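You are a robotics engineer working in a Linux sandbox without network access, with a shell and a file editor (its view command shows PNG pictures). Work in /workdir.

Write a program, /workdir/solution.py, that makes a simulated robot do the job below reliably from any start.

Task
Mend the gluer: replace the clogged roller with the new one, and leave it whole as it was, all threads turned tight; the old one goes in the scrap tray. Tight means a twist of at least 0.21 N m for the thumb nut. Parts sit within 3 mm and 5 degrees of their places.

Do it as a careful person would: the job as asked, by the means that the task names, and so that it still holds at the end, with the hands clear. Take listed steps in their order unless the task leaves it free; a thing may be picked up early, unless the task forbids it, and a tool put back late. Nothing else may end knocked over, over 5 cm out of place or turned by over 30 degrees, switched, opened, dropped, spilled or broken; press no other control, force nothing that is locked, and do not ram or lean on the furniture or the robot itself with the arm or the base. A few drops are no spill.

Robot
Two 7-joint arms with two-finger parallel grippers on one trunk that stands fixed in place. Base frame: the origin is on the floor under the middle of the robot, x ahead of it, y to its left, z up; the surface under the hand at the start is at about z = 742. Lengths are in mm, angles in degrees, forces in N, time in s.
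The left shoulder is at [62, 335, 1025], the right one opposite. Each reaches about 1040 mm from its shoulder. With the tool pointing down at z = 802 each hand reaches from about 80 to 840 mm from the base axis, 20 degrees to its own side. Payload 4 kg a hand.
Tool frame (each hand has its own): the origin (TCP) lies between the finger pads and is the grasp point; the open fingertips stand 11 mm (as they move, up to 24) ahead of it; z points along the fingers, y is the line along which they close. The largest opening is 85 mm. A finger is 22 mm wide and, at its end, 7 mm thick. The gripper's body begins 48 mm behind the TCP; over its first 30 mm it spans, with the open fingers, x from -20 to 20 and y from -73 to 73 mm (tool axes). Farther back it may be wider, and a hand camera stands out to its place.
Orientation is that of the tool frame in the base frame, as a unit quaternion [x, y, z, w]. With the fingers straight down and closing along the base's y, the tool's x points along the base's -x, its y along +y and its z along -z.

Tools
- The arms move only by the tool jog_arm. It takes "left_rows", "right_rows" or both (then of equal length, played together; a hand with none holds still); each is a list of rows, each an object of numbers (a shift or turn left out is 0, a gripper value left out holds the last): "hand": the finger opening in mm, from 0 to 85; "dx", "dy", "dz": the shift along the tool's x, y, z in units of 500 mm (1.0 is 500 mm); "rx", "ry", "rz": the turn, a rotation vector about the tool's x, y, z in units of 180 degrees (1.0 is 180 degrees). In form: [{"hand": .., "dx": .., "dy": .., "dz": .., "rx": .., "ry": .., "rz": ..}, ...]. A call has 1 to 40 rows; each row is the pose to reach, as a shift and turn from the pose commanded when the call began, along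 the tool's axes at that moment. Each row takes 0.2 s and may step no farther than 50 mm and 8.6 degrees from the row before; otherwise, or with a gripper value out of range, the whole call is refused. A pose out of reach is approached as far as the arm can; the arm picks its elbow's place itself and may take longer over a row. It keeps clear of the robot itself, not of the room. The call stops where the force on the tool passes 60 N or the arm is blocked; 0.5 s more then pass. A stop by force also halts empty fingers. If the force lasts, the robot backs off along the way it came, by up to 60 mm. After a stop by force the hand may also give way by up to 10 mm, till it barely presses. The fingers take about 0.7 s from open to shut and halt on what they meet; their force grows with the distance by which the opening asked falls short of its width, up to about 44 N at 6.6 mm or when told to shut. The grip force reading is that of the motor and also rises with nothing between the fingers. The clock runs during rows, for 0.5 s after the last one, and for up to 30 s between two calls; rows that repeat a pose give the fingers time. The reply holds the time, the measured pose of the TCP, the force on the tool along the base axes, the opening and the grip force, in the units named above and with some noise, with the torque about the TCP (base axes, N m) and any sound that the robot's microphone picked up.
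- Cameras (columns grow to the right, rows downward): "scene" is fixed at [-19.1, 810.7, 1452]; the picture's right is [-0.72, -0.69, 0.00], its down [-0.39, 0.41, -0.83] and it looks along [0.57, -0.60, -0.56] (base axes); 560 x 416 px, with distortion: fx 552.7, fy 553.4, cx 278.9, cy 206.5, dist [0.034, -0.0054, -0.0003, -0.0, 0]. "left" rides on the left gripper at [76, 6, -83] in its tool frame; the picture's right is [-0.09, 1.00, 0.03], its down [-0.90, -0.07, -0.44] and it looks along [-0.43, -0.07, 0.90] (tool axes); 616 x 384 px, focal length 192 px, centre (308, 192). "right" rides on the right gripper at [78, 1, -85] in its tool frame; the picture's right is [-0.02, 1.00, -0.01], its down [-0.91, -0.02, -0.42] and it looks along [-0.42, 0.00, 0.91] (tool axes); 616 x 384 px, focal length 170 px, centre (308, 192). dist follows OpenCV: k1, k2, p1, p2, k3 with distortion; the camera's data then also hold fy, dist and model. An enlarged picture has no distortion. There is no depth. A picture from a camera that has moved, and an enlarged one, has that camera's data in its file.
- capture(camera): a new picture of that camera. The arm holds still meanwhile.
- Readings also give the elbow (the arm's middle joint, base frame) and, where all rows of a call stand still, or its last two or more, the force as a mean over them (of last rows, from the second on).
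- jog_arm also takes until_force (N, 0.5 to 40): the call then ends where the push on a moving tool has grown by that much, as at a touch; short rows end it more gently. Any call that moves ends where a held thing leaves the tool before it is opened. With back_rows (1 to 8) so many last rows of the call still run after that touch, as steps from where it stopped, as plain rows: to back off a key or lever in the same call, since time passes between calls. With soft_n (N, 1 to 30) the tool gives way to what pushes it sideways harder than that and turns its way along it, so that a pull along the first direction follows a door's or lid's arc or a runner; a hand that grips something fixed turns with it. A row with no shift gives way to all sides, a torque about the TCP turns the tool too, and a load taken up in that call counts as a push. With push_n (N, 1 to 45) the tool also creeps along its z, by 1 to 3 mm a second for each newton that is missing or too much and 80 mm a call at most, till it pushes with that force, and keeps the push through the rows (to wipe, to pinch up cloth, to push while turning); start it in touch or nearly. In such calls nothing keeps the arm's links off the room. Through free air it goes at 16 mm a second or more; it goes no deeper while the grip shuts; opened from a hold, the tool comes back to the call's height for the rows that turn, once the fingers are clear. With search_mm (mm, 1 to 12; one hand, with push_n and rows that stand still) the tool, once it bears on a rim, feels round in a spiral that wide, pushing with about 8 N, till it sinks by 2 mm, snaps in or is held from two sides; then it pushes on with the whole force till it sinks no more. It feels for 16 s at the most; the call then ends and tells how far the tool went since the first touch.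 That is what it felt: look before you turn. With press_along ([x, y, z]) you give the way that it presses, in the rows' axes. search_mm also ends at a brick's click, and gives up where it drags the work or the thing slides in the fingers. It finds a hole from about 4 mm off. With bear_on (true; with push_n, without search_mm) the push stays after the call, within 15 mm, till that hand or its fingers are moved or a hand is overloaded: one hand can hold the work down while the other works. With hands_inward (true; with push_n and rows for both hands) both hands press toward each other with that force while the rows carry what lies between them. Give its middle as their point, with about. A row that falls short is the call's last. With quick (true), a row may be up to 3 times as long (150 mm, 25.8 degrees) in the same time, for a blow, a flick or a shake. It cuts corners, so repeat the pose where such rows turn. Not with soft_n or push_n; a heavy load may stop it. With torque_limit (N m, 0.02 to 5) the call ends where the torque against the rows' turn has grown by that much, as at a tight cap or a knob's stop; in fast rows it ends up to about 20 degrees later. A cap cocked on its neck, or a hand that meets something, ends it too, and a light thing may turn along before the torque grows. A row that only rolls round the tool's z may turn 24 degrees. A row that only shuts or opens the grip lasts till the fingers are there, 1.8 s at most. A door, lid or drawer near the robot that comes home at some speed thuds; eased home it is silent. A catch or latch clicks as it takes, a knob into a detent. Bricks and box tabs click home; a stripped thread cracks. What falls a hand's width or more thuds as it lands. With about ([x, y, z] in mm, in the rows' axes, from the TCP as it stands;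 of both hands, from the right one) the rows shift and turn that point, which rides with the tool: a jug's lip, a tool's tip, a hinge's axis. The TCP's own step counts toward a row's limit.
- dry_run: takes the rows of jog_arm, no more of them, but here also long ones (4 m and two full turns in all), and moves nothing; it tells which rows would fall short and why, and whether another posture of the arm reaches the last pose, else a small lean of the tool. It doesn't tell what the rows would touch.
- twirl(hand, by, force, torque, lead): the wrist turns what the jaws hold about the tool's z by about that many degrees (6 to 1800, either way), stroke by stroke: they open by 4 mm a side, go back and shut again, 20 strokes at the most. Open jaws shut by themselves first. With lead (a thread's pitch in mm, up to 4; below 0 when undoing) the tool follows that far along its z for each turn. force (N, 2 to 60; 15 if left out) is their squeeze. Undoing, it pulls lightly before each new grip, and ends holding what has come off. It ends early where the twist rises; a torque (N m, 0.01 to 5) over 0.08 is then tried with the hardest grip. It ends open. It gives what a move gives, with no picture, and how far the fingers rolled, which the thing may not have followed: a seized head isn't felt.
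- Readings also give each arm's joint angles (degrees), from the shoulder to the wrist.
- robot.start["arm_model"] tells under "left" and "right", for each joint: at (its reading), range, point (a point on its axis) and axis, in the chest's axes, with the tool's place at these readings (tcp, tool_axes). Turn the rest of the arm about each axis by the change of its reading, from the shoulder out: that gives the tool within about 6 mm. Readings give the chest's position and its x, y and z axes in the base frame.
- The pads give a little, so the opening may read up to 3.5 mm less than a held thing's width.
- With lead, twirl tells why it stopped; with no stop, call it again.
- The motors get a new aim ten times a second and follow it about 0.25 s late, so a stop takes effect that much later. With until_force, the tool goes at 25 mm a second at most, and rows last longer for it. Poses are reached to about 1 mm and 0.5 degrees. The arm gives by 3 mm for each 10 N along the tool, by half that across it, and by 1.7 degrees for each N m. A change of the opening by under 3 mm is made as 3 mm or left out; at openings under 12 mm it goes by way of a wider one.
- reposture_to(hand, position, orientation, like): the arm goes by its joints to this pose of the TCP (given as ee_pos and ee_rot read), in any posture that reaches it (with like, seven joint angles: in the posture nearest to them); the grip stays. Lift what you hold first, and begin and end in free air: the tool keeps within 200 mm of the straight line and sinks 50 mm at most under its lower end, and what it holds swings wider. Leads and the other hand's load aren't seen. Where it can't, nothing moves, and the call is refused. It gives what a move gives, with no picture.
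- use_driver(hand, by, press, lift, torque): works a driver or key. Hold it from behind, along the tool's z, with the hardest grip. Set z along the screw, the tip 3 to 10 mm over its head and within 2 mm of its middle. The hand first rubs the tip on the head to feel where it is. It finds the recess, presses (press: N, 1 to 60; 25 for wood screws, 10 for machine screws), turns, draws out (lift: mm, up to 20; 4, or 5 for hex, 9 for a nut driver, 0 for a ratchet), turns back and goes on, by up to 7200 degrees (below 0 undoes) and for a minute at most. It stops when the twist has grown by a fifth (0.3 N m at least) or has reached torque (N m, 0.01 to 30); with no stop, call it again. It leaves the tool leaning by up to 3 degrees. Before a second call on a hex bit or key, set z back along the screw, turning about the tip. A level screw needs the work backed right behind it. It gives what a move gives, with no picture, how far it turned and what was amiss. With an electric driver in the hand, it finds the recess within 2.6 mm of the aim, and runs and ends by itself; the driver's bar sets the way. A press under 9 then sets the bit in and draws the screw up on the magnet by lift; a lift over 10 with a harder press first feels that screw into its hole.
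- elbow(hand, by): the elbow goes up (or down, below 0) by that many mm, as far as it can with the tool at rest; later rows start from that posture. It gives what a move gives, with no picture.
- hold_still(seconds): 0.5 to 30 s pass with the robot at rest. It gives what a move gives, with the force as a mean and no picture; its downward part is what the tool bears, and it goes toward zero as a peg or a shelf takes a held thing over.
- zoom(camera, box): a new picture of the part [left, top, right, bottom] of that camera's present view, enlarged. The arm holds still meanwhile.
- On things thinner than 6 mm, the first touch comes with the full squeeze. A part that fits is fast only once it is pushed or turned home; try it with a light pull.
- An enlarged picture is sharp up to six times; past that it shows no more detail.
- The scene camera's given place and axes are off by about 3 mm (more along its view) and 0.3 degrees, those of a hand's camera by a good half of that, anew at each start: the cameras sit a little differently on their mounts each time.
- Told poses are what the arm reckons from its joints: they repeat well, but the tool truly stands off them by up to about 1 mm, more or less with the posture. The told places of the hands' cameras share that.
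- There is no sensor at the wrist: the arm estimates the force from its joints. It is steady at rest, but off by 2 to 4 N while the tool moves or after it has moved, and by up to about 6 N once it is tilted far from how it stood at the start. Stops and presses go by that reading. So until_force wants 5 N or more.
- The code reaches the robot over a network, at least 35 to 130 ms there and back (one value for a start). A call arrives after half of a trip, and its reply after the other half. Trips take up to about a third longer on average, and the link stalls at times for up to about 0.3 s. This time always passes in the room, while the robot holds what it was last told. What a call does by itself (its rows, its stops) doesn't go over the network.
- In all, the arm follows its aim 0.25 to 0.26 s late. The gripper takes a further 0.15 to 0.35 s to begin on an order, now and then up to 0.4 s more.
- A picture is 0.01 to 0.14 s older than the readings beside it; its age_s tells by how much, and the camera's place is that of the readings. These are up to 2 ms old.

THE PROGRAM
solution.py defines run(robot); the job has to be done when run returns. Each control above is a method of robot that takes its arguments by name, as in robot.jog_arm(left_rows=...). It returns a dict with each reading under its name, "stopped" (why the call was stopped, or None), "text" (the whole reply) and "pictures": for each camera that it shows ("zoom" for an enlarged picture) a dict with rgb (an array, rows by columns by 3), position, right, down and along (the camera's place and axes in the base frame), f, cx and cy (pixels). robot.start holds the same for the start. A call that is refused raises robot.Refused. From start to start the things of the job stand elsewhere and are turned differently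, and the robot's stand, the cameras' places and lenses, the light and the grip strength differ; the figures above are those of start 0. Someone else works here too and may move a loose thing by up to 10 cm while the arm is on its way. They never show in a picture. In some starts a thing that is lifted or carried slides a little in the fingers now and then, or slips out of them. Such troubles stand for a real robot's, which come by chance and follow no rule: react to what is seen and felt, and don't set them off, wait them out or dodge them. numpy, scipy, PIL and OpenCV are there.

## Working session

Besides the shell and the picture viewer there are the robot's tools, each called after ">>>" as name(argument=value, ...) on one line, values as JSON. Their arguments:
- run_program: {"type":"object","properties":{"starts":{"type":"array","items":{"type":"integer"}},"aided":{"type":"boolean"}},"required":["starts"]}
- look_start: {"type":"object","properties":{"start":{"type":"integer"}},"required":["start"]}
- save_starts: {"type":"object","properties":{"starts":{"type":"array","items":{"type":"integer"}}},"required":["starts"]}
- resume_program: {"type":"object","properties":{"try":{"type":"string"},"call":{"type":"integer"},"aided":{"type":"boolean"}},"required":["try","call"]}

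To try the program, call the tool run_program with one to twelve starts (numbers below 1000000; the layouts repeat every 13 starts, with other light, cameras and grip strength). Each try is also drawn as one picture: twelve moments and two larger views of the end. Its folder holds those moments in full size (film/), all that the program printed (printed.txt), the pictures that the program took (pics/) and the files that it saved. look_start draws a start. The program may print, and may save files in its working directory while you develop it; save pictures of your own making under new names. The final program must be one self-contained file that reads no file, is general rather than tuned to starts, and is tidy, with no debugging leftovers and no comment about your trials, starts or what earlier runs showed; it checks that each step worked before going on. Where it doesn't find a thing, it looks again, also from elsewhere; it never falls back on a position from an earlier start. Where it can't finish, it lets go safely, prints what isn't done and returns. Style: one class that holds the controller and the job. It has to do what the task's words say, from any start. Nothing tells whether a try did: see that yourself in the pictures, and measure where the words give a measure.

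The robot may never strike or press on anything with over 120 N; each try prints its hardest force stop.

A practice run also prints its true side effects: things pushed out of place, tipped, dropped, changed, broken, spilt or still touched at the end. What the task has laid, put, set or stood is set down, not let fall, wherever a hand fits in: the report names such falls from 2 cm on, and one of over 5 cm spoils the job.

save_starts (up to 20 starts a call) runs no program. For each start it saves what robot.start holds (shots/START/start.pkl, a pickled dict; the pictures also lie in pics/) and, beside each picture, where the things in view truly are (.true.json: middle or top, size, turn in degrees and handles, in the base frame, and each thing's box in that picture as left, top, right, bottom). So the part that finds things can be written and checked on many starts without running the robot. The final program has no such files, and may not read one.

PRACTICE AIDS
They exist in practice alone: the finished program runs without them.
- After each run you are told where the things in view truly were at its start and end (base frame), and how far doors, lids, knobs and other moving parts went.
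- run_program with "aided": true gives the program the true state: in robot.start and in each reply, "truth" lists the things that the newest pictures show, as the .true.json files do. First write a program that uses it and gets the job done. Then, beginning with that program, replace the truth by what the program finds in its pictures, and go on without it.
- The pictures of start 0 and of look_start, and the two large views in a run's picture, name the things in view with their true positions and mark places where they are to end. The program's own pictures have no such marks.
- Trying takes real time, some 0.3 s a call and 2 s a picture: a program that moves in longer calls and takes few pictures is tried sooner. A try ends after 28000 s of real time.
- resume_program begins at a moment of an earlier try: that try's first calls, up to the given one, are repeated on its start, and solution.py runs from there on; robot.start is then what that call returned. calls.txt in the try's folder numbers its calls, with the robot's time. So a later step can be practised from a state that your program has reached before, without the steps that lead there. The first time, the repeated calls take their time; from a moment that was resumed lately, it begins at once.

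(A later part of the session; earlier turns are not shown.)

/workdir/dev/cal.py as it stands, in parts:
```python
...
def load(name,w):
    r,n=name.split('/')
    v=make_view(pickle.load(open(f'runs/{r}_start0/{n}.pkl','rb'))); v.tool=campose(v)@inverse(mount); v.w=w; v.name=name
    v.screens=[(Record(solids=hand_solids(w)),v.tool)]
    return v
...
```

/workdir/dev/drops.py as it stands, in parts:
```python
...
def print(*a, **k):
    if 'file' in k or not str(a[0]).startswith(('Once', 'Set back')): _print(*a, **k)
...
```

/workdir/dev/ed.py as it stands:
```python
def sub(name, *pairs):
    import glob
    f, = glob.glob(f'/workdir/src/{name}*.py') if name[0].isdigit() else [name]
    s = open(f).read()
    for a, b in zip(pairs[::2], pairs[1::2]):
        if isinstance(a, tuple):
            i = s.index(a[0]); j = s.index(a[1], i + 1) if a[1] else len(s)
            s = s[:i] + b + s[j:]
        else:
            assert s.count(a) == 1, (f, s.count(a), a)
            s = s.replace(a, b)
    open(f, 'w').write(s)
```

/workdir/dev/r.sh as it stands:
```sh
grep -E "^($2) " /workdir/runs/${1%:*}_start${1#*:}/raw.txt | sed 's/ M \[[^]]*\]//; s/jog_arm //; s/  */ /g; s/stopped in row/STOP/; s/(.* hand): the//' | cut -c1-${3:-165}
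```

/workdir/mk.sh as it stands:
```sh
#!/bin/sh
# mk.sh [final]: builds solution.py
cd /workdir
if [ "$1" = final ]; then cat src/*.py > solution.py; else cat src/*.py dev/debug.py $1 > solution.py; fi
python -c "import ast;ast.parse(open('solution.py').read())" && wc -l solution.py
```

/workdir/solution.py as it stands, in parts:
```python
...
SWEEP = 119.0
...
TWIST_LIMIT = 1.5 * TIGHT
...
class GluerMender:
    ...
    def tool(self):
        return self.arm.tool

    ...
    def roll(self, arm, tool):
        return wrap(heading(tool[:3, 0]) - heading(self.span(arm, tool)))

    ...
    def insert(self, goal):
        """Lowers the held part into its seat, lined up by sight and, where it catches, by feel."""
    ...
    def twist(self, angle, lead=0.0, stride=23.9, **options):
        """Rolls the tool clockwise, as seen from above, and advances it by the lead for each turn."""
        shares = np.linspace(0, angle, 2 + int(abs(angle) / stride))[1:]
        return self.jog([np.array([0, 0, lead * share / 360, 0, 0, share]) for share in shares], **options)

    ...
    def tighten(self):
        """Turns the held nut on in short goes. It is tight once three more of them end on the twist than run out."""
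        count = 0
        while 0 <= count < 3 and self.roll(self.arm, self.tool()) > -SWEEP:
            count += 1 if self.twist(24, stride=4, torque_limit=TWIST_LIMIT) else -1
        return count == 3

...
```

```bash
cd /workdir && cat > dev/probe.py <<'EOF'
import numpy as np
from scipy.spatial.transform import Rotation as R
def run(robot):
    s=robot.start
    side=min(('left','right'),key=lambda k:abs(s[k+'_ee_pos'][2]-880))
    jog=lambda rows:robot.jog_arm(**{side+'_rows':rows})
    def mz(n=6):
        rs=[robot.hold_still(seconds=1.0) for _ in range(n)]
        m=[r[side+'_moment'][2] for r in rs]
        x=R.from_quat(rs[-1][side+'_ee_rot']).as_matrix()[:,0]
        return np.mean(m),np.std(m),np.degrees(np.arctan2(x[1],x[0]))
    print(side,s[side+'_ee_pos'],s[side+'_grip_width'],'as left: %.2f sd %.2f yaw %.1f'%mz())
    jog([{'hand':40}]); jog([{'rz':-10/180}]); jog([{'rz':3/180}]); jog([{'hand':0}])
    zero,sd,y0=mz(); print('zero %.2f sd %.2f'%(zero,sd))
    for i in range(8):
        jog([{'rz':0.8/180}]*2)
        m,sd,y=mz(); print('twist %.2f (raw %.2f, sd %.2f), wrist %.1f'%(m-zero,m,sd,y-y0))
        if abs(m-zero)>0.24: break
    jog([{'hand':40}]); jog([{'dz':-0.05},{'dz':-0.1},{'dz':-0.15}]); robot.capture(camera=side)
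EOF
cp dev/probe.py solution.py; sed -n 514,524p runs/030_start81/calls.txt
python - <<'EOF'
import cv2,numpy as np
ims=[cv2.resize(cv2.imread(f'/workdir/runs/031_start96/pics/{n}_zoom.png'),(410,256)) for n in (530,541,544,547,550,555)]
cv2.imwrite('/workdir/v/n96.png',np.vstack([np.hstack(ims[:3]),np.hstack(ims[3:])]))
EOF
```

```text
514 941.2 s jog_arm
515 942.5 s jog_arm
516 943.5 s jog_arm
517 944.7 s jog_arm
518 947.2 s jog_arm
519 948.4 s jog_arm
520 949.4 s jog_arm
521 950.6 s jog_arm
522 952.0 s jog_arm
523 952.8 s jog_arm
524 952.9 s zoom
```

>>> resume_program(try="030_start81", call=520)

```text
start 81: the program ran to its end; ended at 1062 s after 75 calls; force stops 0; side effects: none; picture: runs/032_start81/film.png
truly, at the start (base frame, mm): new roller middle [389.0, 318.0, 763.0], turned -98.0 degrees; pressure roller middle [502.0, 114.0, 832.0], turned -96.0 degrees; spacer block middle [494.0, 28.0, 810.0], turned -96.0 degrees; spacer block middle [511.0, 200.0, 810.0], turned 84.0 degrees; bridge bar middle [503.0, 114.0, 857.0], turned -96.0 degrees; thumb nut middle [540.0, 34.0, 859.0], turned 33.0 degrees; thumb nut middle [465.0, 194.0, 859.0], turned -96.0 degrees; clogged roller middle [502.0, 114.0, 789.0], turned -96.0 degrees; scrap tray top [543.0, -184.0, 745.0], turned -111.0 degrees; scrap tray middle [543.0, -184.0, 759.0], turned -111.0 degrees; roller cradle middle [562.0, 424.0, 748.0], turned 42.0 degrees
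truly, at the end (base frame, mm): new roller middle [503.0, 113.0, 789.0], turned 84.0 degrees; pressure roller middle [502.0, 113.0, 832.0], turned -96.0 degrees; spacer block middle [494.0, 27.0, 810.0], turned -96.0 degrees; spacer block middle [511.0, 200.0, 810.0], turned 84.0 degrees; bridge bar middle [503.0, 113.0, 857.0], turned -96.0 degrees; thumb nut middle [462.0, -64.0, 752.0], turned 156.0 degrees; thumb nut middle [465.0, 194.0, 859.0], turned 96.0 degrees; clogged roller middle [544.0, -185.0, 766.0], turned 69.0 degrees; scrap tray top [543.0, -184.0, 745.0], turned -111.0 degrees; roller cradle middle [562.0, 424.0, 748.0], turned 42.0 degrees; right pegged last middle [464.0, -747.0, 780.0], turned -3.0 degrees; left pegged last middle [455.0, -841.0, 780.0], turned -9.0 degrees; leaflet middle [790.0, 378.0, 867.0], turned -90.0 degrees; right punched insole middle [271.0, -768.0, 757.0], turned -94.0 degrees; insole rest middle [276.0, -768.0, 748.0], turned -6.0 degrees; scrap tray middle [543.0, -184.0, 759.0], turned -111.0 degrees
left [464.9, 193.2, 878.6] 25.5 as left: 0.03 sd 0.28 yaw 19.0
zero 0.15 sd 0.10
twist -0.12 (raw 0.04, sd 0.19), wrist -0.9
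twist -0.12 (raw 0.03, sd 0.10), wrist -1.8
twist 0.08 (raw 0.23, sd 0.17), wrist -2.5
twist -0.11 (raw 0.04, sd 0.17), wrist -3.1
twist -0.02 (raw 0.13, sd 0.18), wrist -4.1
twist -0.07 (raw 0.08, sd 0.21), wrist -4.7
twist -0.08 (raw 0.08, sd 0.17), wrist -5.6
twist 0.06 (raw 0.21, sd 0.17), wrist -6.2
```

View /workdir/v/n96.png

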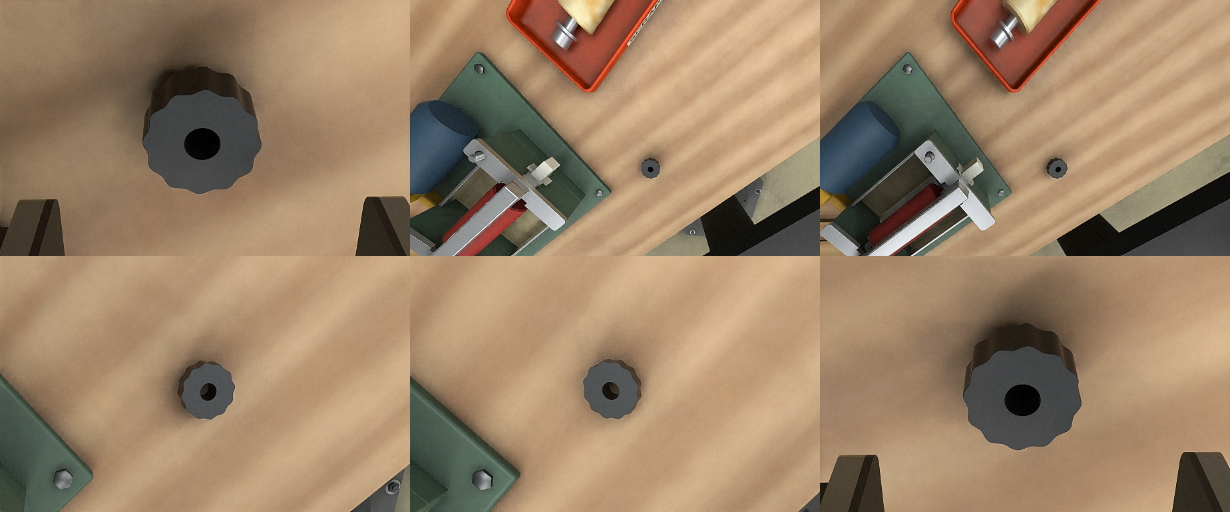

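```bash
cd /workdir && cat > dev/probe.py <<'EOF'
import numpy as np
from scipy.spatial.transform import Rotation as R
def run(robot):
    s=robot.start
    side=min(('left','right'),key=lambda k:abs(s[k+'_ee_pos'][2]-880))
    jog=lambda rows,**k:robot.jog_arm(**{side+'_rows':rows},**k)
    def yaw(r):
        x=R.from_quat(r[side+'_ee_rot']).as_matrix()[:,0]; return np.degrees(np.arctan2(x[1],x[0]))
    def nut():
        r=robot.capture(camera=side)
        t=r['truth']; t=t if isinstance(t,list) else sum((v if isinstance(v,list) else [v] for v in t.values()),[])
        c=[x for x in t if 'nut' in str(x.get('name',x))]
        if not c: return None
        c=min(c,key=lambda x:np.linalg.norm(np.array(x['middle'])[:2]-s[side+'_ee_pos'][:2]))
        return [v for k,v in c.items() if 'turn' in k or k=='middle']
    print(yaw(s),nut(),s[side+'_joint angles'][6])
    for i in range(14):
        r=jog([{'rz':6/180}])
        print('%.1f M %.2f w %.1f'%(yaw(r),r[side+'_moment'][2],r[side+'_grip_width']),nut(), 'crack' in r['text'])
    jog([{'hand':40}]); jog([{'dz':-0.05},{'dz':-0.1},{'dz':-0.15}]); print(nut())
EOF
cp dev/probe.py solution.py; python - <<'EOF'
import json
for n in (530,555):
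    j=json.load(open(f'/workdir/runs/031_start96/pics/{n}_zoom.json')); print(n,{k:j[k] for k in j if k in('position','along')})
EOF
```

```text
530 {'position': [563.6, -15.6, 913.1], 'along': [-0.4407, 0.1905, -0.8772]}
555 {'position': [486.5, -23.1, 913.6], 'along': [-0.4379, 0.1794, -0.8809]}
```

>>> resume_program(try="030_start81", call=520, aided=true)

```text
start 81: the program crashed; ended at 950 s after 1 calls; force stops 0; side effects: gr nut is still touched; picture: runs/033_start81/film.png
truly, at the start (base frame, mm): new roller middle [389.0, 318.0, 763.0], turned -98.0 degrees; pressure roller middle [502.0, 114.0, 832.0], turned -96.0 degrees; spacer block middle [494.0, 28.0, 810.0], turned -96.0 degrees; spacer block middle [511.0, 200.0, 810.0], turned 84.0 degrees; bridge bar middle [503.0, 114.0, 857.0], turned -96.0 degrees; thumb nut middle [540.0, 34.0, 859.0], turned 33.0 degrees; thumb nut middle [465.0, 194.0, 859.0], turned -96.0 degrees; clogged roller middle [502.0, 114.0, 789.0], turned -96.0 degrees; scrap tray top [543.0, -184.0, 745.0], turned -111.0 degrees; scrap tray middle [543.0, -184.0, 759.0], turned -111.0 degrees; roller cradle middle [562.0, 424.0, 748.0], turned 42.0 degrees
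truly, at the end (base frame, mm): new roller middle [503.0, 113.0, 789.0], turned 84.0 degrees; pressure roller middle [502.0, 113.0, 832.0], turned -96.0 degrees; spacer block middle [494.0, 27.0, 810.0], turned -96.0 degrees; spacer block middle [511.0, 200.0, 810.0], turned 84.0 degrees; bridge bar middle [503.0, 113.0, 857.0], turned -96.0 degrees; thumb nut middle [462.0, -64.0, 752.0], turned 156.0 degrees; thumb nut middle [465.0, 194.0, 859.0], turned 94.0 degrees; clogged roller middle [544.0, -185.0, 766.0], turned 69.0 degrees; scrap tray top [543.0, -184.0, 745.0], turned -111.0 degrees; roller cradle middle [562.0, 424.0, 748.0], turned 42.0 degrees; right pegged last middle [464.0, -747.0, 780.0], turned -3.0 degrees; leaflet middle [790.0, 378.0, 867.0], turned -90.0 degrees; left pegged last middle [455.0, -841.0, 780.0], turned -9.0 degrees; right punched insole middle [271.0, -768.0, 757.0], turned -94.0 degrees; scrap tray middle [543.0, -184.0, 759.0], turned -111.0 degrees; insole rest middle [276.0, -768.0, 748.0], turned -6.0 degrees
Traceback (most recent call last):
  File "solution.py", line 16, in run
    print(yaw(s),nut(),s[side+'_joint angles'][6])
                 ~~~^^
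  File "solution.py", line 14, in nut
    c=min(c,key=lambda x:np.linalg.norm(np.array(x['middle'])[:2]-s[side+'_ee_pos'][:2]))
  File "solution.py", line 14, in <lambda>
    c=min(c,key=lambda x:np.linalg.norm(np.array(x['middle'])[:2]-s[side+'_ee_pos'][:2]))
                                                 ~^^^^^^^^^^
KeyError: 'middle'
```

```bash
cd /workdir && f=$(ls shots/*/pics/*scene.true.json | head -1); python -c "
import json;j=json.load(open('$f'));print(type(j));t=j if isinstance(j,list) else j.get('things',j);print([x for x in t if 'nut' in str(x)][:1])"; grep -n "truth" dev/debug.py | head -5
```

```text
<class 'dict'>
[{'name': 'thumb nut', 'centre': [496.0, 78.0, 860.0], 'size': [27.0, 27.0, 19.0], 'yaw': -90.0, 'tilt': 0, 'foot_top_z': [850.0, 869.0], 'box': [342, 196, 357, 211]}]
49:    _pickle.dump(dict(views=[_slim(v) for v in views], name=part.name, point=point, radius=radius, scale=self.gluer.scale, poses=_poses(), truth=self.state.get('truth'), grid=self.map.grid), open(f's{_n[0]:03d}.pkl', 'wb'))
```

```bash
cd /workdir && sed -i "s/x\['middle'\]/x['centre']/; s/if 'turn' in k or k=='middle'/if k=='yaw'/" dev/probe.py && cp dev/probe.py solution.py
```

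```text
(no output)
```

>>> resume_program(try="030_start81", call=520, aided=true)

```text
start 81: the program ran to its end; ended at 965 s after 32 calls; force stops 0; side effects: none; picture: runs/034_start81/film.png
truly, at the start (base frame, mm): new roller middle [389.0, 318.0, 763.0], turned -98.0 degrees; pressure roller middle [502.0, 114.0, 832.0], turned -96.0 degrees; spacer block middle [494.0, 28.0, 810.0], turned -96.0 degrees; spacer block middle [511.0, 200.0, 810.0], turned 84.0 degrees; bridge bar middle [503.0, 114.0, 857.0], turned -96.0 degrees; thumb nut middle [540.0, 34.0, 859.0], turned 33.0 degrees; thumb nut middle [465.0, 194.0, 859.0], turned -96.0 degrees; clogged roller middle [502.0, 114.0, 789.0], turned -96.0 degrees; scrap tray top [543.0, -184.0, 745.0], turned -111.0 degrees; scrap tray middle [543.0, -184.0, 759.0], turned -111.0 degrees; roller cradle middle [562.0, 424.0, 748.0], turned 42.0 degrees
truly, at the end (base frame, mm): new roller middle [503.0, 113.0, 789.0], turned 84.0 degrees; pressure roller middle [502.0, 113.0, 832.0], turned -96.0 degrees; spacer block middle [494.0, 27.0, 810.0], turned -96.0 degrees; spacer block middle [511.0, 200.0, 810.0], turned 84.0 degrees; bridge bar middle [503.0, 113.0, 857.0], turned -96.0 degrees; thumb nut middle [462.0, -64.0, 752.0], turned 156.0 degrees; thumb nut middle [465.0, 194.0, 859.0], turned 86.0 degrees; clogged roller middle [544.0, -185.0, 766.0], turned 69.0 degrees; scrap tray top [543.0, -184.0, 745.0], turned -111.0 degrees; roller cradle middle [562.0, 424.0, 748.0], turned 42.0 degrees; right pegged last middle [464.0, -747.0, 780.0], turned -3.0 degrees; left pegged last middle [455.0, -841.0, 780.0], turned -9.0 degrees; leaflet middle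 [790.0, 378.0, 867.0], turned -90.0 degrees; right punched insole middle [271.0, -768.0, 757.0], turned -94.0 degrees; insole rest middle [276.0, -768.0, 748.0], turned -6.0 degrees; scrap tray middle [543.0, -184.0, 759.0], turned -111.0 degrees
18.415865689064205 [94.0] 3.1
13.8 M 0.68 w 26.0 [91.0] False
8.3 M 0.76 w 26.0 [88.0] False
1.8 M 0.49 w 26.3 [88.0] False
-4.4 M 0.48 w 26.3 [87.0] False
-10.3 M 0.28 w 26.3 [87.0] False
-16.3 M 0.33 w 25.5 [87.0] False
-22.0 M 0.58 w 26.0 [87.0] False
-28.4 M 0.52 w 26.3 [87.0] False
-34.2 M 0.51 w 26.3 [87.0] False
-40.5 M 0.26 w 26.3 [87.0] False
-46.4 M 0.38 w 26.0 [87.0] False
-52.0 M 0.53 w 26.0 [87.0] False
-57.8 M 0.56 w 26.3 [87.0] False
-64.4 M 0.46 w 26.3 [86.0] False
[86.0]
```

```bash
cd /workdir && python - <<'EOF'
s=open('dev/probe.py').read()
i=s.index("    print(yaw(s),nut()")
s=s[:i]+'''    data={}
    for cycle in range(5):
        jog([{'rz':-18/180},{'rz':-36/180}])
        last=None
        for i in range(22):
            r=jog([{'rz':2.5/180}])
            m=[r[side+'_moment'][2]]+[robot.hold_still(seconds=0.5)[side+'_moment'][2] for _ in range(2)]
            a=nut()[0]
            data.setdefault(int(a)//3*3,[]).append(m)
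            if a<=88: break
    for a in sorted(data,reverse=True):
        d=np.array(data[a]); print(a,'-',a+2,len(d),'mean %.2f'%d.mean(),d.mean(0).round(2))
    jog([{'hand':40}]); jog([{'dz':-0.05},{'dz':-0.1},{'dz':-0.15}]); print(nut())
    print('zero',np.mean([robot.hold_still(seconds=0.5)[side+'_moment'][2] for _ in range(25)]).round(2))
'''
open('dev/probe2.py','w').write(s)
EOF
cp dev/probe2.py solution.py
```

```text
(no output)
```

>>> resume_program(try="030_start81", call=520, aided=true)

```text
start 81: the program ran to its end; ended at 1229 s after 341 calls; force stops 0; side effects: none; picture: runs/035_start81/film.png
truly, at the start (base frame, mm): new roller middle [389.0, 318.0, 763.0], turned -98.0 degrees; pressure roller middle [502.0, 114.0, 832.0], turned -96.0 degrees; spacer block middle [494.0, 28.0, 810.0], turned -96.0 degrees; spacer block middle [511.0, 200.0, 810.0], turned 84.0 degrees; bridge bar middle [503.0, 114.0, 857.0], turned -96.0 degrees; thumb nut middle [540.0, 34.0, 859.0], turned 33.0 degrees; thumb nut middle [465.0, 194.0, 859.0], turned -96.0 degrees; clogged roller middle [502.0, 114.0, 789.0], turned -96.0 degrees; scrap tray top [543.0, -184.0, 745.0], turned -111.0 degrees; scrap tray middle [543.0, -184.0, 759.0], turned -111.0 degrees; roller cradle middle [562.0, 424.0, 748.0], turned 42.0 degrees
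truly, at the end (base frame, mm): new roller middle [503.0, 113.0, 789.0], turned 84.0 degrees; pressure roller middle [502.0, 113.0, 832.0], turned -96.0 degrees; spacer block middle [494.0, 27.0, 810.0], turned -96.0 degrees; spacer block middle [511.0, 200.0, 810.0], turned 84.0 degrees; bridge bar middle [503.0, 113.0, 857.0], turned -96.0 degrees; thumb nut middle [462.0, -64.0, 752.0], turned 156.0 degrees; thumb nut middle [465.0, 194.0, 859.0], turned 88.0 degrees; clogged roller middle [544.0, -185.0, 766.0], turned 69.0 degrees; scrap tray top [543.0, -184.0, 745.0], turned -111.0 degrees; roller cradle middle [562.0, 424.0, 748.0], turned 42.0 degrees; right pegged last middle [464.0, -747.0, 780.0], turned -3.0 degrees; left pegged last middle [455.0, -841.0, 780.0], turned -9.0 degrees; leaflet middle [790.0, 378.0, 867.0], turned -90.0 degrees; right punched insole middle [271.0, -768.0, 757.0], turned -94.0 degrees; insole rest middle [276.0, -768.0, 748.0], turned -6.0 degrees; scrap tray middle [543.0, -184.0, 759.0], turned -111.0 degrees
126 - 128 1 mean 0.07 [0.1  0.05 0.07]
123 - 125 2 mean -0.02 [-0.01 -0.02 -0.02]
120 - 122 1 mean 0.10 [0.07 0.1  0.13]
117 - 119 1 mean -0.00 [ 0.01 -0.02  0.  ]
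114 - 116 4 mean 0.04 [0.06 0.04 0.04]
111 - 113 7 mean 0.07 [0.09 0.04 0.06]
108 - 110 8 mean 0.10 [0.13 0.09 0.07]
105 - 107 5 mean 0.17 [0.2  0.15 0.15]
102 - 104 6 mean 0.07 [ 0.26 -0.02 -0.03]
99 - 101 7 mean 0.18 [0.27 0.19 0.08]
96 - 98 7 mean 0.31 [0.43 0.24 0.26]
93 - 95 9 mean 0.35 [0.47 0.32 0.27]
90 - 92 10 mean 0.38 [0.54 0.39 0.2 ]
87 - 89 9 mean 0.45 [0.59 0.4  0.34]
[88.0]
zero 0.07
```

```bash
cd /workdir && sh dev/r.sh 029:67 "52[4-9]|53[0-4]" 130; echo; sh dev/r.sh 029:69 "67[7-9]|68[0-6]" 130; echo;  sh dev/r.sh 029:64 "61[0-9]" 130; python - <<'EOF'
s=open('dev/probe.py').read()
i=s.index("    print(yaw(s),nut()")
s=s[:i]+'''    a0=nut()[0]; pts=[]
    rel=lambda:(a0-nut()[0]+180)%360-180
    for i in range(7):
        r=jog([{'rz':5/180}]); pts.append((rel(),r[side+'_moment'][2]))
    print('onward',pts); end=max(a for a,_ in pts); pts=[]
    for cycle in range(3):
        jog([{'rz':-18/180},{'rz':-36/180}])
        for i in range(16):
            r=jog([{'rz':3/180}]); pts.append((rel(),r[side+'_moment'][2]))
            if pts[-1][0]>=end-2: break
    jog([{'hand':40}]); jog([{'dz':-0.05},{'dz':-0.1},{'dz':-0.15}])
    zero=np.mean([jog([{'rz':(3 if i%8<7 else -21)/180}])[side+'_moment'][2] for i in range(32)])
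    p=np.array([q for q in pts if q[0]>end-24]); k=np.polyfit(p[:,0],p[:,1]-zero,1)
    print('left %.0f deg short of slip; slope %.3f; twist as left %.2f; zero %.2f; n %d'%(end,k[0],k[1],zero,len(p)))
'''
open('dev/probe3.py','w').write(s)
EOF
cp dev/probe3.py solution.py
```

```text
524 918.9 r set_opening<release<regrip 1 [479.2 -18.4 875. ][-82.1 -0.2 -0. ] F [-1. 0.5 -0.3] w 42.4 0.0 j [ 75 62 82 87 -61 85 -
525 922.4 r twist<regrip<screw_down 10 [480.4 -18.7 875.1][155.4 -0.1 0. ] F [ 1.8 1.5 -1.8] w 42.4 0.1 j [ 2 66 -82 83 65 86 73] 
526 923.7 r set_opening<clamp<regrip 1 [480.1 -18.5 875.5][155.5 -0. 0. ] F [1.3 0.7 0.6] w 27.9 43.8 j [ 2 66 -82 83 65 86 73] 
527 925.0 r twist<screw_down<insert 10 [479.3 -16.7 875.3][121.8 0.1 0.1] F [-1.2 4.5 -0.3] w 27.9 44.2 j [ 6 54 -62 83 48 72 49] 
528 926.1 r set_opening<release<regrip 1 [479.9 -18.6 875.6][122. 0.1 0.2] F [-1.8 1.1 0.9] w 42.0 0.1 j [ 6 54 -62 83 48 72 49] 
529 927.1 r twist<regrip<screw_down 2 [479.7 -18.1 875.6][96.5 0.2 0.3] F [ 1.9 2. -2.8] w 42.0 0.0 j [ 8 51 -56 83 43 69 27] 
530 928.8 r set_opening<clamp<regrip 1 [480.4 -17.7 875.6][96.6 0.1 0.1] F [ 5.5 1.9 -2.9] w 27.9 44.4 j [ 8 51 -56 83 43 69 27] 
531 929.8 r twist<tighten<screw_down 7 [480.4 -17.7 875.6][91.9 0.1 0.1] F [ 1. 0.6 -0.2] w 27.9 44.7 j [ 8 50 -54 83 42 68 24] ST
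532 930.8 r twist<tighten<screw_down 7 [480.4 -17.4 875.5][90.6 0.1 0.1] F [-1. -0.1 -0.6] w 27.9 45.4 j [ 8 50 -54 83 42 68 22] S
533 931.9 r twist<tighten<screw_down 7 [480.5 -17.6 875.5][86.8 0.1 0.1] F [-0.4 0.4 0.3] w 27.9 45.0 j [ 9 50 -53 83 41 68 19] ST
534 933.0 r set_opening<release<insert 1 [480.5 -17.6 875.6][87.4 0.1 0.1] F [ 0.1 0.8 -1.3] w 41.6 0.1 j [ 9 50 -53 83 41 68 20] 

677 1301.4 r twist<regrip<screw_down 10 [648.2 -39.7 869.6][146. -0.1 0. ] F [-0.6 -0.1 -0.9] w 40.8 0.1 j [ 10 66 -57 46 51 86 99
678 1302.8 r set_opening<clamp<regrip 1 [648.4 -39.6 869.5][145.6 -0.1 -0.1] F [-0.4 -0.6 -0.8] w 27.2 39.3 j [ 10 66 -57 46 50 85
679 1304.3 r twist<screw_down<insert 10 [648.7 -39.4 869.3][100.1 0.1 0.1] F [-0.9 0.3 1.4] w 26.4 38.7 j [ 17 59 -27 47 24 78 63]
680 1305.7 r set_opening<release<regrip 1 [648.6 -39.5 869.2][100.7 -0. 0.2] F [-0.6 0.5 0.2] w 41.6 0.0 j [ 17 60 -27 47 24 78 64
681 1306.4 r twist<regrip<screw_down 1 [648.3 -39.6 869.5][86.9 0.1 0.2] F [0.3 1.7 0.5] w 41.6 0.1 j [ 20 58 -17 47 15 77 54] 
682 1308.1 r set_opening<clamp<regrip 1 [648.7 -39.4 869. ][86.9 0. 0.3] F [0.4 1.7 2. ] w 27.2 38.9 j [ 20 58 -17 47 15 77 54] 
683 1309.0 r twist<tighten<screw_down 7 [648.6 -39.8 868.9][85.4 0. 0.2] F [-0.8 -0.4 1.5] w 27.2 38.7 j [ 20 58 -17 47 14 77 53] 
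684 1310.1 r twist<tighten<screw_down 7 [648.6 -39.9 868.9][81.3 0. 0.2] F [-1.5 0.3 1. ] w 26.9 38.5 j [ 21 58 -16 47 14 77 49] S
685 1311.4 r twist<tighten<screw_down 7 [648.5 -39.9 868.9][75. -0.1 0.1] F [0.3 0.4 2.6] w 26.4 38.6 j [ 21 58 -15 47 13 76 43] S
686 1312.5 r set_opening<release<insert 1 [648.5 -39.9 869. ][75.6 -0.1 0.1] F [0.4 0.6 1.5] w 41.6 0.1 j [ 21 58 -15 47 13 76 44]

610 1084.2 l twist<regrip<screw_down 10 [538.7 15.4 885.5][85.6 -0. -0.2] F [-1.9 1. -0.2] w 40.5 0.1 j [ 63 56 65 74 -50 80 -86] 
611 1085.5 l set_opening<clamp<regrip 1 [539.1 15.5 885.1][85.5 -0.1 -0.2] F [-0.7 1.8 -0.1] w 25.8 40.2 j [ 63 56 65 74 -50 79 -8
612 1089.4 l twist<screw_down<insert 10 [538.9 15.4 884. ][-137. 0.5 0.1] F [ 0.1 -0.9 2.9] w 25.5 39.5 j [ 11 52 -48 71 38 72 78]
613 1090.6 l set_opening<release<regrip 1 [538.9 15.4 884.1][-136. 0.5 0.1] F [-0.2 -1.1 2.2] w 40.5 0.1 j [ 11 52 -47 71 38 72 77
614 1093.2 l twist<regrip<screw_down 7 [539.2 15.6 883.8][26.5 -0.4 -0.1] F [-1.3 1.9 1.5] w 40.5 0.1 j [ 64 59 71 74 -55 82 -24] 
615 1094.7 l set_opening<clamp<regrip 1 [538.8 15.5 883.8][26.4 -0.4 -0.1] F [-2.2 3.3 2.3] w 26.5 39.8 j [ 64 59 71 74 -54 82 -24
616 1096.7 l twist<tighten<screw_down 7 [538.7 15.5 883.7][11.9 -0.2 -0. ] F [-0.9 3.1 0.1] w 25.2 40.1 j [ 64 57 68 74 -52 80 -11
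617 1097.7 l twist<tighten<screw_down 7 [538.6 15.5 883.7][10.8 -0.3 -0. ] F [-0.8 2.9 -0.3] w 25.5 39.7 j [ 63 57 67 74 -51 80 -1
618 1098.6 l twist<tighten<screw_down 7 [538.7 15.6 883.7][10.2 -0.3 -0. ] F [ 0. 2.3 -0.4] w 25.5 39.8 j [ 63 57 67 74 -51 80 -10
619 1099.8 l set_opening<release<insert 1 [538.7 15.6 883.7][10.7 -0.3 -0. ] F [-0.1 2.3 -0.6] w 40.5 0.1 j [ 63 57 67 74 -51 80 -
```

>>> resume_program(try="029_start67", call=533, aided=true)

```text
start 67: the program ran to its end; ended at 994 s after 118 calls; force stops 0; side effects: none; picture: runs/036_start67/film.png
truly, at the start (base frame, mm): new roller middle [572.0, 193.0, 760.0], turned 68.0 degrees; pressure roller middle [527.0, -100.0, 827.0], turned -91.0 degrees; spacer block middle [525.0, -191.0, 804.0], turned -91.0 degrees; spacer block middle [528.0, -8.0, 804.0], turned 89.0 degrees; bridge bar middle [527.0, -100.0, 854.0], turned -91.0 degrees; thumb nut middle [574.0, -181.0, 856.0], turned 33.0 degrees; thumb nut middle [481.0, -18.0, 856.0], turned 98.0 degrees; clogged roller middle [527.0, -100.0, 782.0], turned -91.0 degrees; scrap tray top [633.0, -402.0, 736.0], turned -72.0 degrees; roller cradle middle [572.0, 193.0, 738.0], turned -112.0 degrees
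truly, at the end (base frame, mm): new roller middle [527.0, -100.0, 782.0], turned 89.0 degrees; pressure roller middle [528.0, -99.0, 827.0], turned -91.0 degrees; spacer block middle [526.0, -192.0, 804.0], turned -91.0 degrees; spacer block middle [529.0, -7.0, 804.0], turned 89.0 degrees; bridge bar middle [527.0, -99.0, 854.0], turned -91.0 degrees; thumb nut middle [523.0, -263.0, 742.0], turned 40.0 degrees; thumb nut middle [481.0, -18.0, 856.0], turned -9.0 degrees; clogged roller middle [633.0, -401.0, 758.0], turned -73.0 degrees; scrap tray top [633.0, -402.0, 736.0], turned -72.0 degrees; roller cradle middle [572.0, 193.0, 738.0], turned -112.0 degrees; leaflet middle [842.0, 106.0, 864.0], turned -83.0 degrees
onward [(0.0, 0.28), (0.0, 0.28), (4.0, 0.49), (7.0, 0.49), (10.0, 0.28), (12.0, 0.69), (12.0, 0.44)]
left 12 deg short of slip; slope 0.024; twist as left 0.32; zero 0.06; n 29
```

>>> resume_program(try="029_start69", call=685, aided=true)

```text
start 69: the program ran to its end; ended at 1377 s after 112 calls; force stops 0; side effects: none; picture: runs/037_start69/film.png
truly, at the start (base frame, mm): new roller middle [520.0, 294.0, 758.0], turned 47.0 degrees; pressure roller middle [599.0, 37.0, 823.0], turned -88.0 degrees; spacer block middle [602.0, -52.0, 801.0], turned -88.0 degrees; spacer block middle [596.0, 125.0, 801.0], turned 92.0 degrees; bridge bar middle [599.0, 37.0, 848.0], turned -88.0 degrees; thumb nut middle [648.0, -39.0, 850.0], turned -88.0 degrees; thumb nut middle [550.0, 113.0, 850.0], turned -88.0 degrees; clogged roller middle [599.0, 37.0, 779.0], turned -88.0 degrees; scrap tray top [694.0, -273.0, 735.0], turned -92.0 degrees; roller cradle middle [520.0, 294.0, 736.0], turned -133.0 degrees
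truly, at the end (base frame, mm): new roller middle [599.0, 36.0, 779.0], turned -88.0 degrees; pressure roller middle [599.0, 37.0, 823.0], turned -88.0 degrees; spacer block middle [603.0, -53.0, 801.0], turned -88.0 degrees; spacer block middle [596.0, 126.0, 801.0], turned 92.0 degrees; bridge bar middle [599.0, 37.0, 848.0], turned -88.0 degrees; thumb nut middle [648.0, -39.0, 850.0], turned 168.0 degrees; thumb nut middle [550.0, 113.0, 850.0], turned -135.0 degrees; clogged roller middle [694.0, -273.0, 756.0], turned 88.0 degrees; scrap tray top [694.0, -273.0, 735.0], turned -92.0 degrees; scrap tray middle [694.0, -273.0, 750.0], turned -92.0 degrees; roller cradle middle [520.0, 294.0, 736.0], turned -133.0 degrees
onward [(3.0, 0.4), (7.0, 0.56), (10.0, 0.57), (12.0, 0.51), (12.0, 0.43), (13.0, 0.39), (13.0, 0.23)]
left 13 deg short of slip; slope 0.020; twist as left 0.30; zero 0.03; n 26
```

>>> resume_program(try="029_start64", call=618, aided=true)

```text
start 64: the program ran to its end; ended at 1166 s after 122 calls; force stops 0; side effects: none; picture: runs/038_start64/film.png
truly, at the start (base frame, mm): new roller middle [607.0, 370.0, 776.0], turned 84.0 degrees; pressure roller middle [490.0, 87.0, 838.0], turned -86.0 degrees; spacer block middle [495.0, 2.0, 817.0], turned -86.0 degrees; spacer block middle [484.0, 173.0, 817.0], turned 94.0 degrees; bridge bar middle [490.0, 87.0, 863.0], turned -86.0 degrees; thumb nut middle [539.0, 15.0, 866.0], turned -34.0 degrees; thumb nut middle [441.0, 160.0, 866.0], turned 79.0 degrees; clogged roller middle [490.0, 87.0, 796.0], turned -86.0 degrees; scrap tray top [594.0, -195.0, 753.0], turned -100.0 degrees; scrap tray middle [594.0, -195.0, 768.0], turned -100.0 degrees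; roller cradle middle [563.0, 342.0, 755.0], turned -100.0 degrees
truly, at the end (base frame, mm): new roller middle [490.0, 87.0, 796.0], turned 93.0 degrees; pressure roller middle [490.0, 87.0, 838.0], turned -87.0 degrees; spacer block middle [495.0, 2.0, 817.0], turned -86.0 degrees; spacer block middle [485.0, 172.0, 817.0], turned 96.0 degrees; bridge bar middle [490.0, 87.0, 863.0], turned -87.0 degrees; thumb nut middle [539.0, 15.0, 865.0], turned 28.0 degrees; thumb nut middle [441.0, 160.0, 865.0], turned 51.0 degrees; clogged roller middle [595.0, -194.0, 774.0], turned 79.0 degrees; scrap tray top [594.0, -195.0, 753.0], turned -100.0 degrees; scrap tray middle [594.0, -195.0, 768.0], turned -100.0 degrees; right pegged last middle [591.0, -768.0, 788.0], turned 7.0 degrees; right punched insole middle [403.0, -820.0, 764.0], turned -84.0 degrees; roller cradle middle [563.0, 342.0, 755.0], turned -100.0 degrees; insole rest middle [409.0, -819.0, 755.0], turned 4.0 degrees
onward [(1.0, 0.49), (1.0, 0.41), (1.0, 0.25), (1.0, 0.11), (1.0, -0.08), (1.0, 0.12), (1.0, 0.18)]
left 1 deg short of slip; slope 0.009; twist as left 0.49; zero -0.19; n 28
```

```bash
cd /workdir && cat > /tmp/e3.py <<'EOF'
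import sys; sys.path.insert(0,'/workdir/dev')
from ed import sub
sub('90', ('''    def tighten(self):''', '''    # ------------------------------------------------------------------------------------------------- the job'''),
'''    def tighten(self):
        """Turns the held nut on in short goes. It is tight once four more of them end on the twist than run out.

        As the twist is only read roughly, it then gets a last nip; the fingers slip before that harms the thread.
        """
        count = 0
        while count >= 0 and self.roll(self.arm, self.tool()) > -SWEEP:
            count += 1 if self.twist(24, stride=4, torque_limit=TWIST_LIMIT) else -1
            if count == 4:
                self.twist(15, stride=4)
                return True
        return False

''')
EOF
python /tmp/e3.py && ./mk.sh final && awk 'length>120' solution.py | wc -l && diff good_031.py solution.py
```

```text
1713 solution.py
0
1622c1622,1625
<         """Turns the held nut on in short goes. It is tight once three more of them end on the twist than run out."""
---
>         """Turns the held nut on in short goes. It is tight once four more of them end on the twist than run out.
> 
>         As the twist is only read roughly, it then gets a last nip; the fingers slip before that harms the thread.
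>         """
1624c1627
<         while 0 <= count < 3 and self.roll(self.arm, self.tool()) > -SWEEP:
---
>         while count >= 0 and self.roll(self.arm, self.tool()) > -SWEEP:
1626c1629,1632
<         return count == 3
---
>             if count == 4:
>                 self.twist(15, stride=4)
>                 return True
>         return False
```

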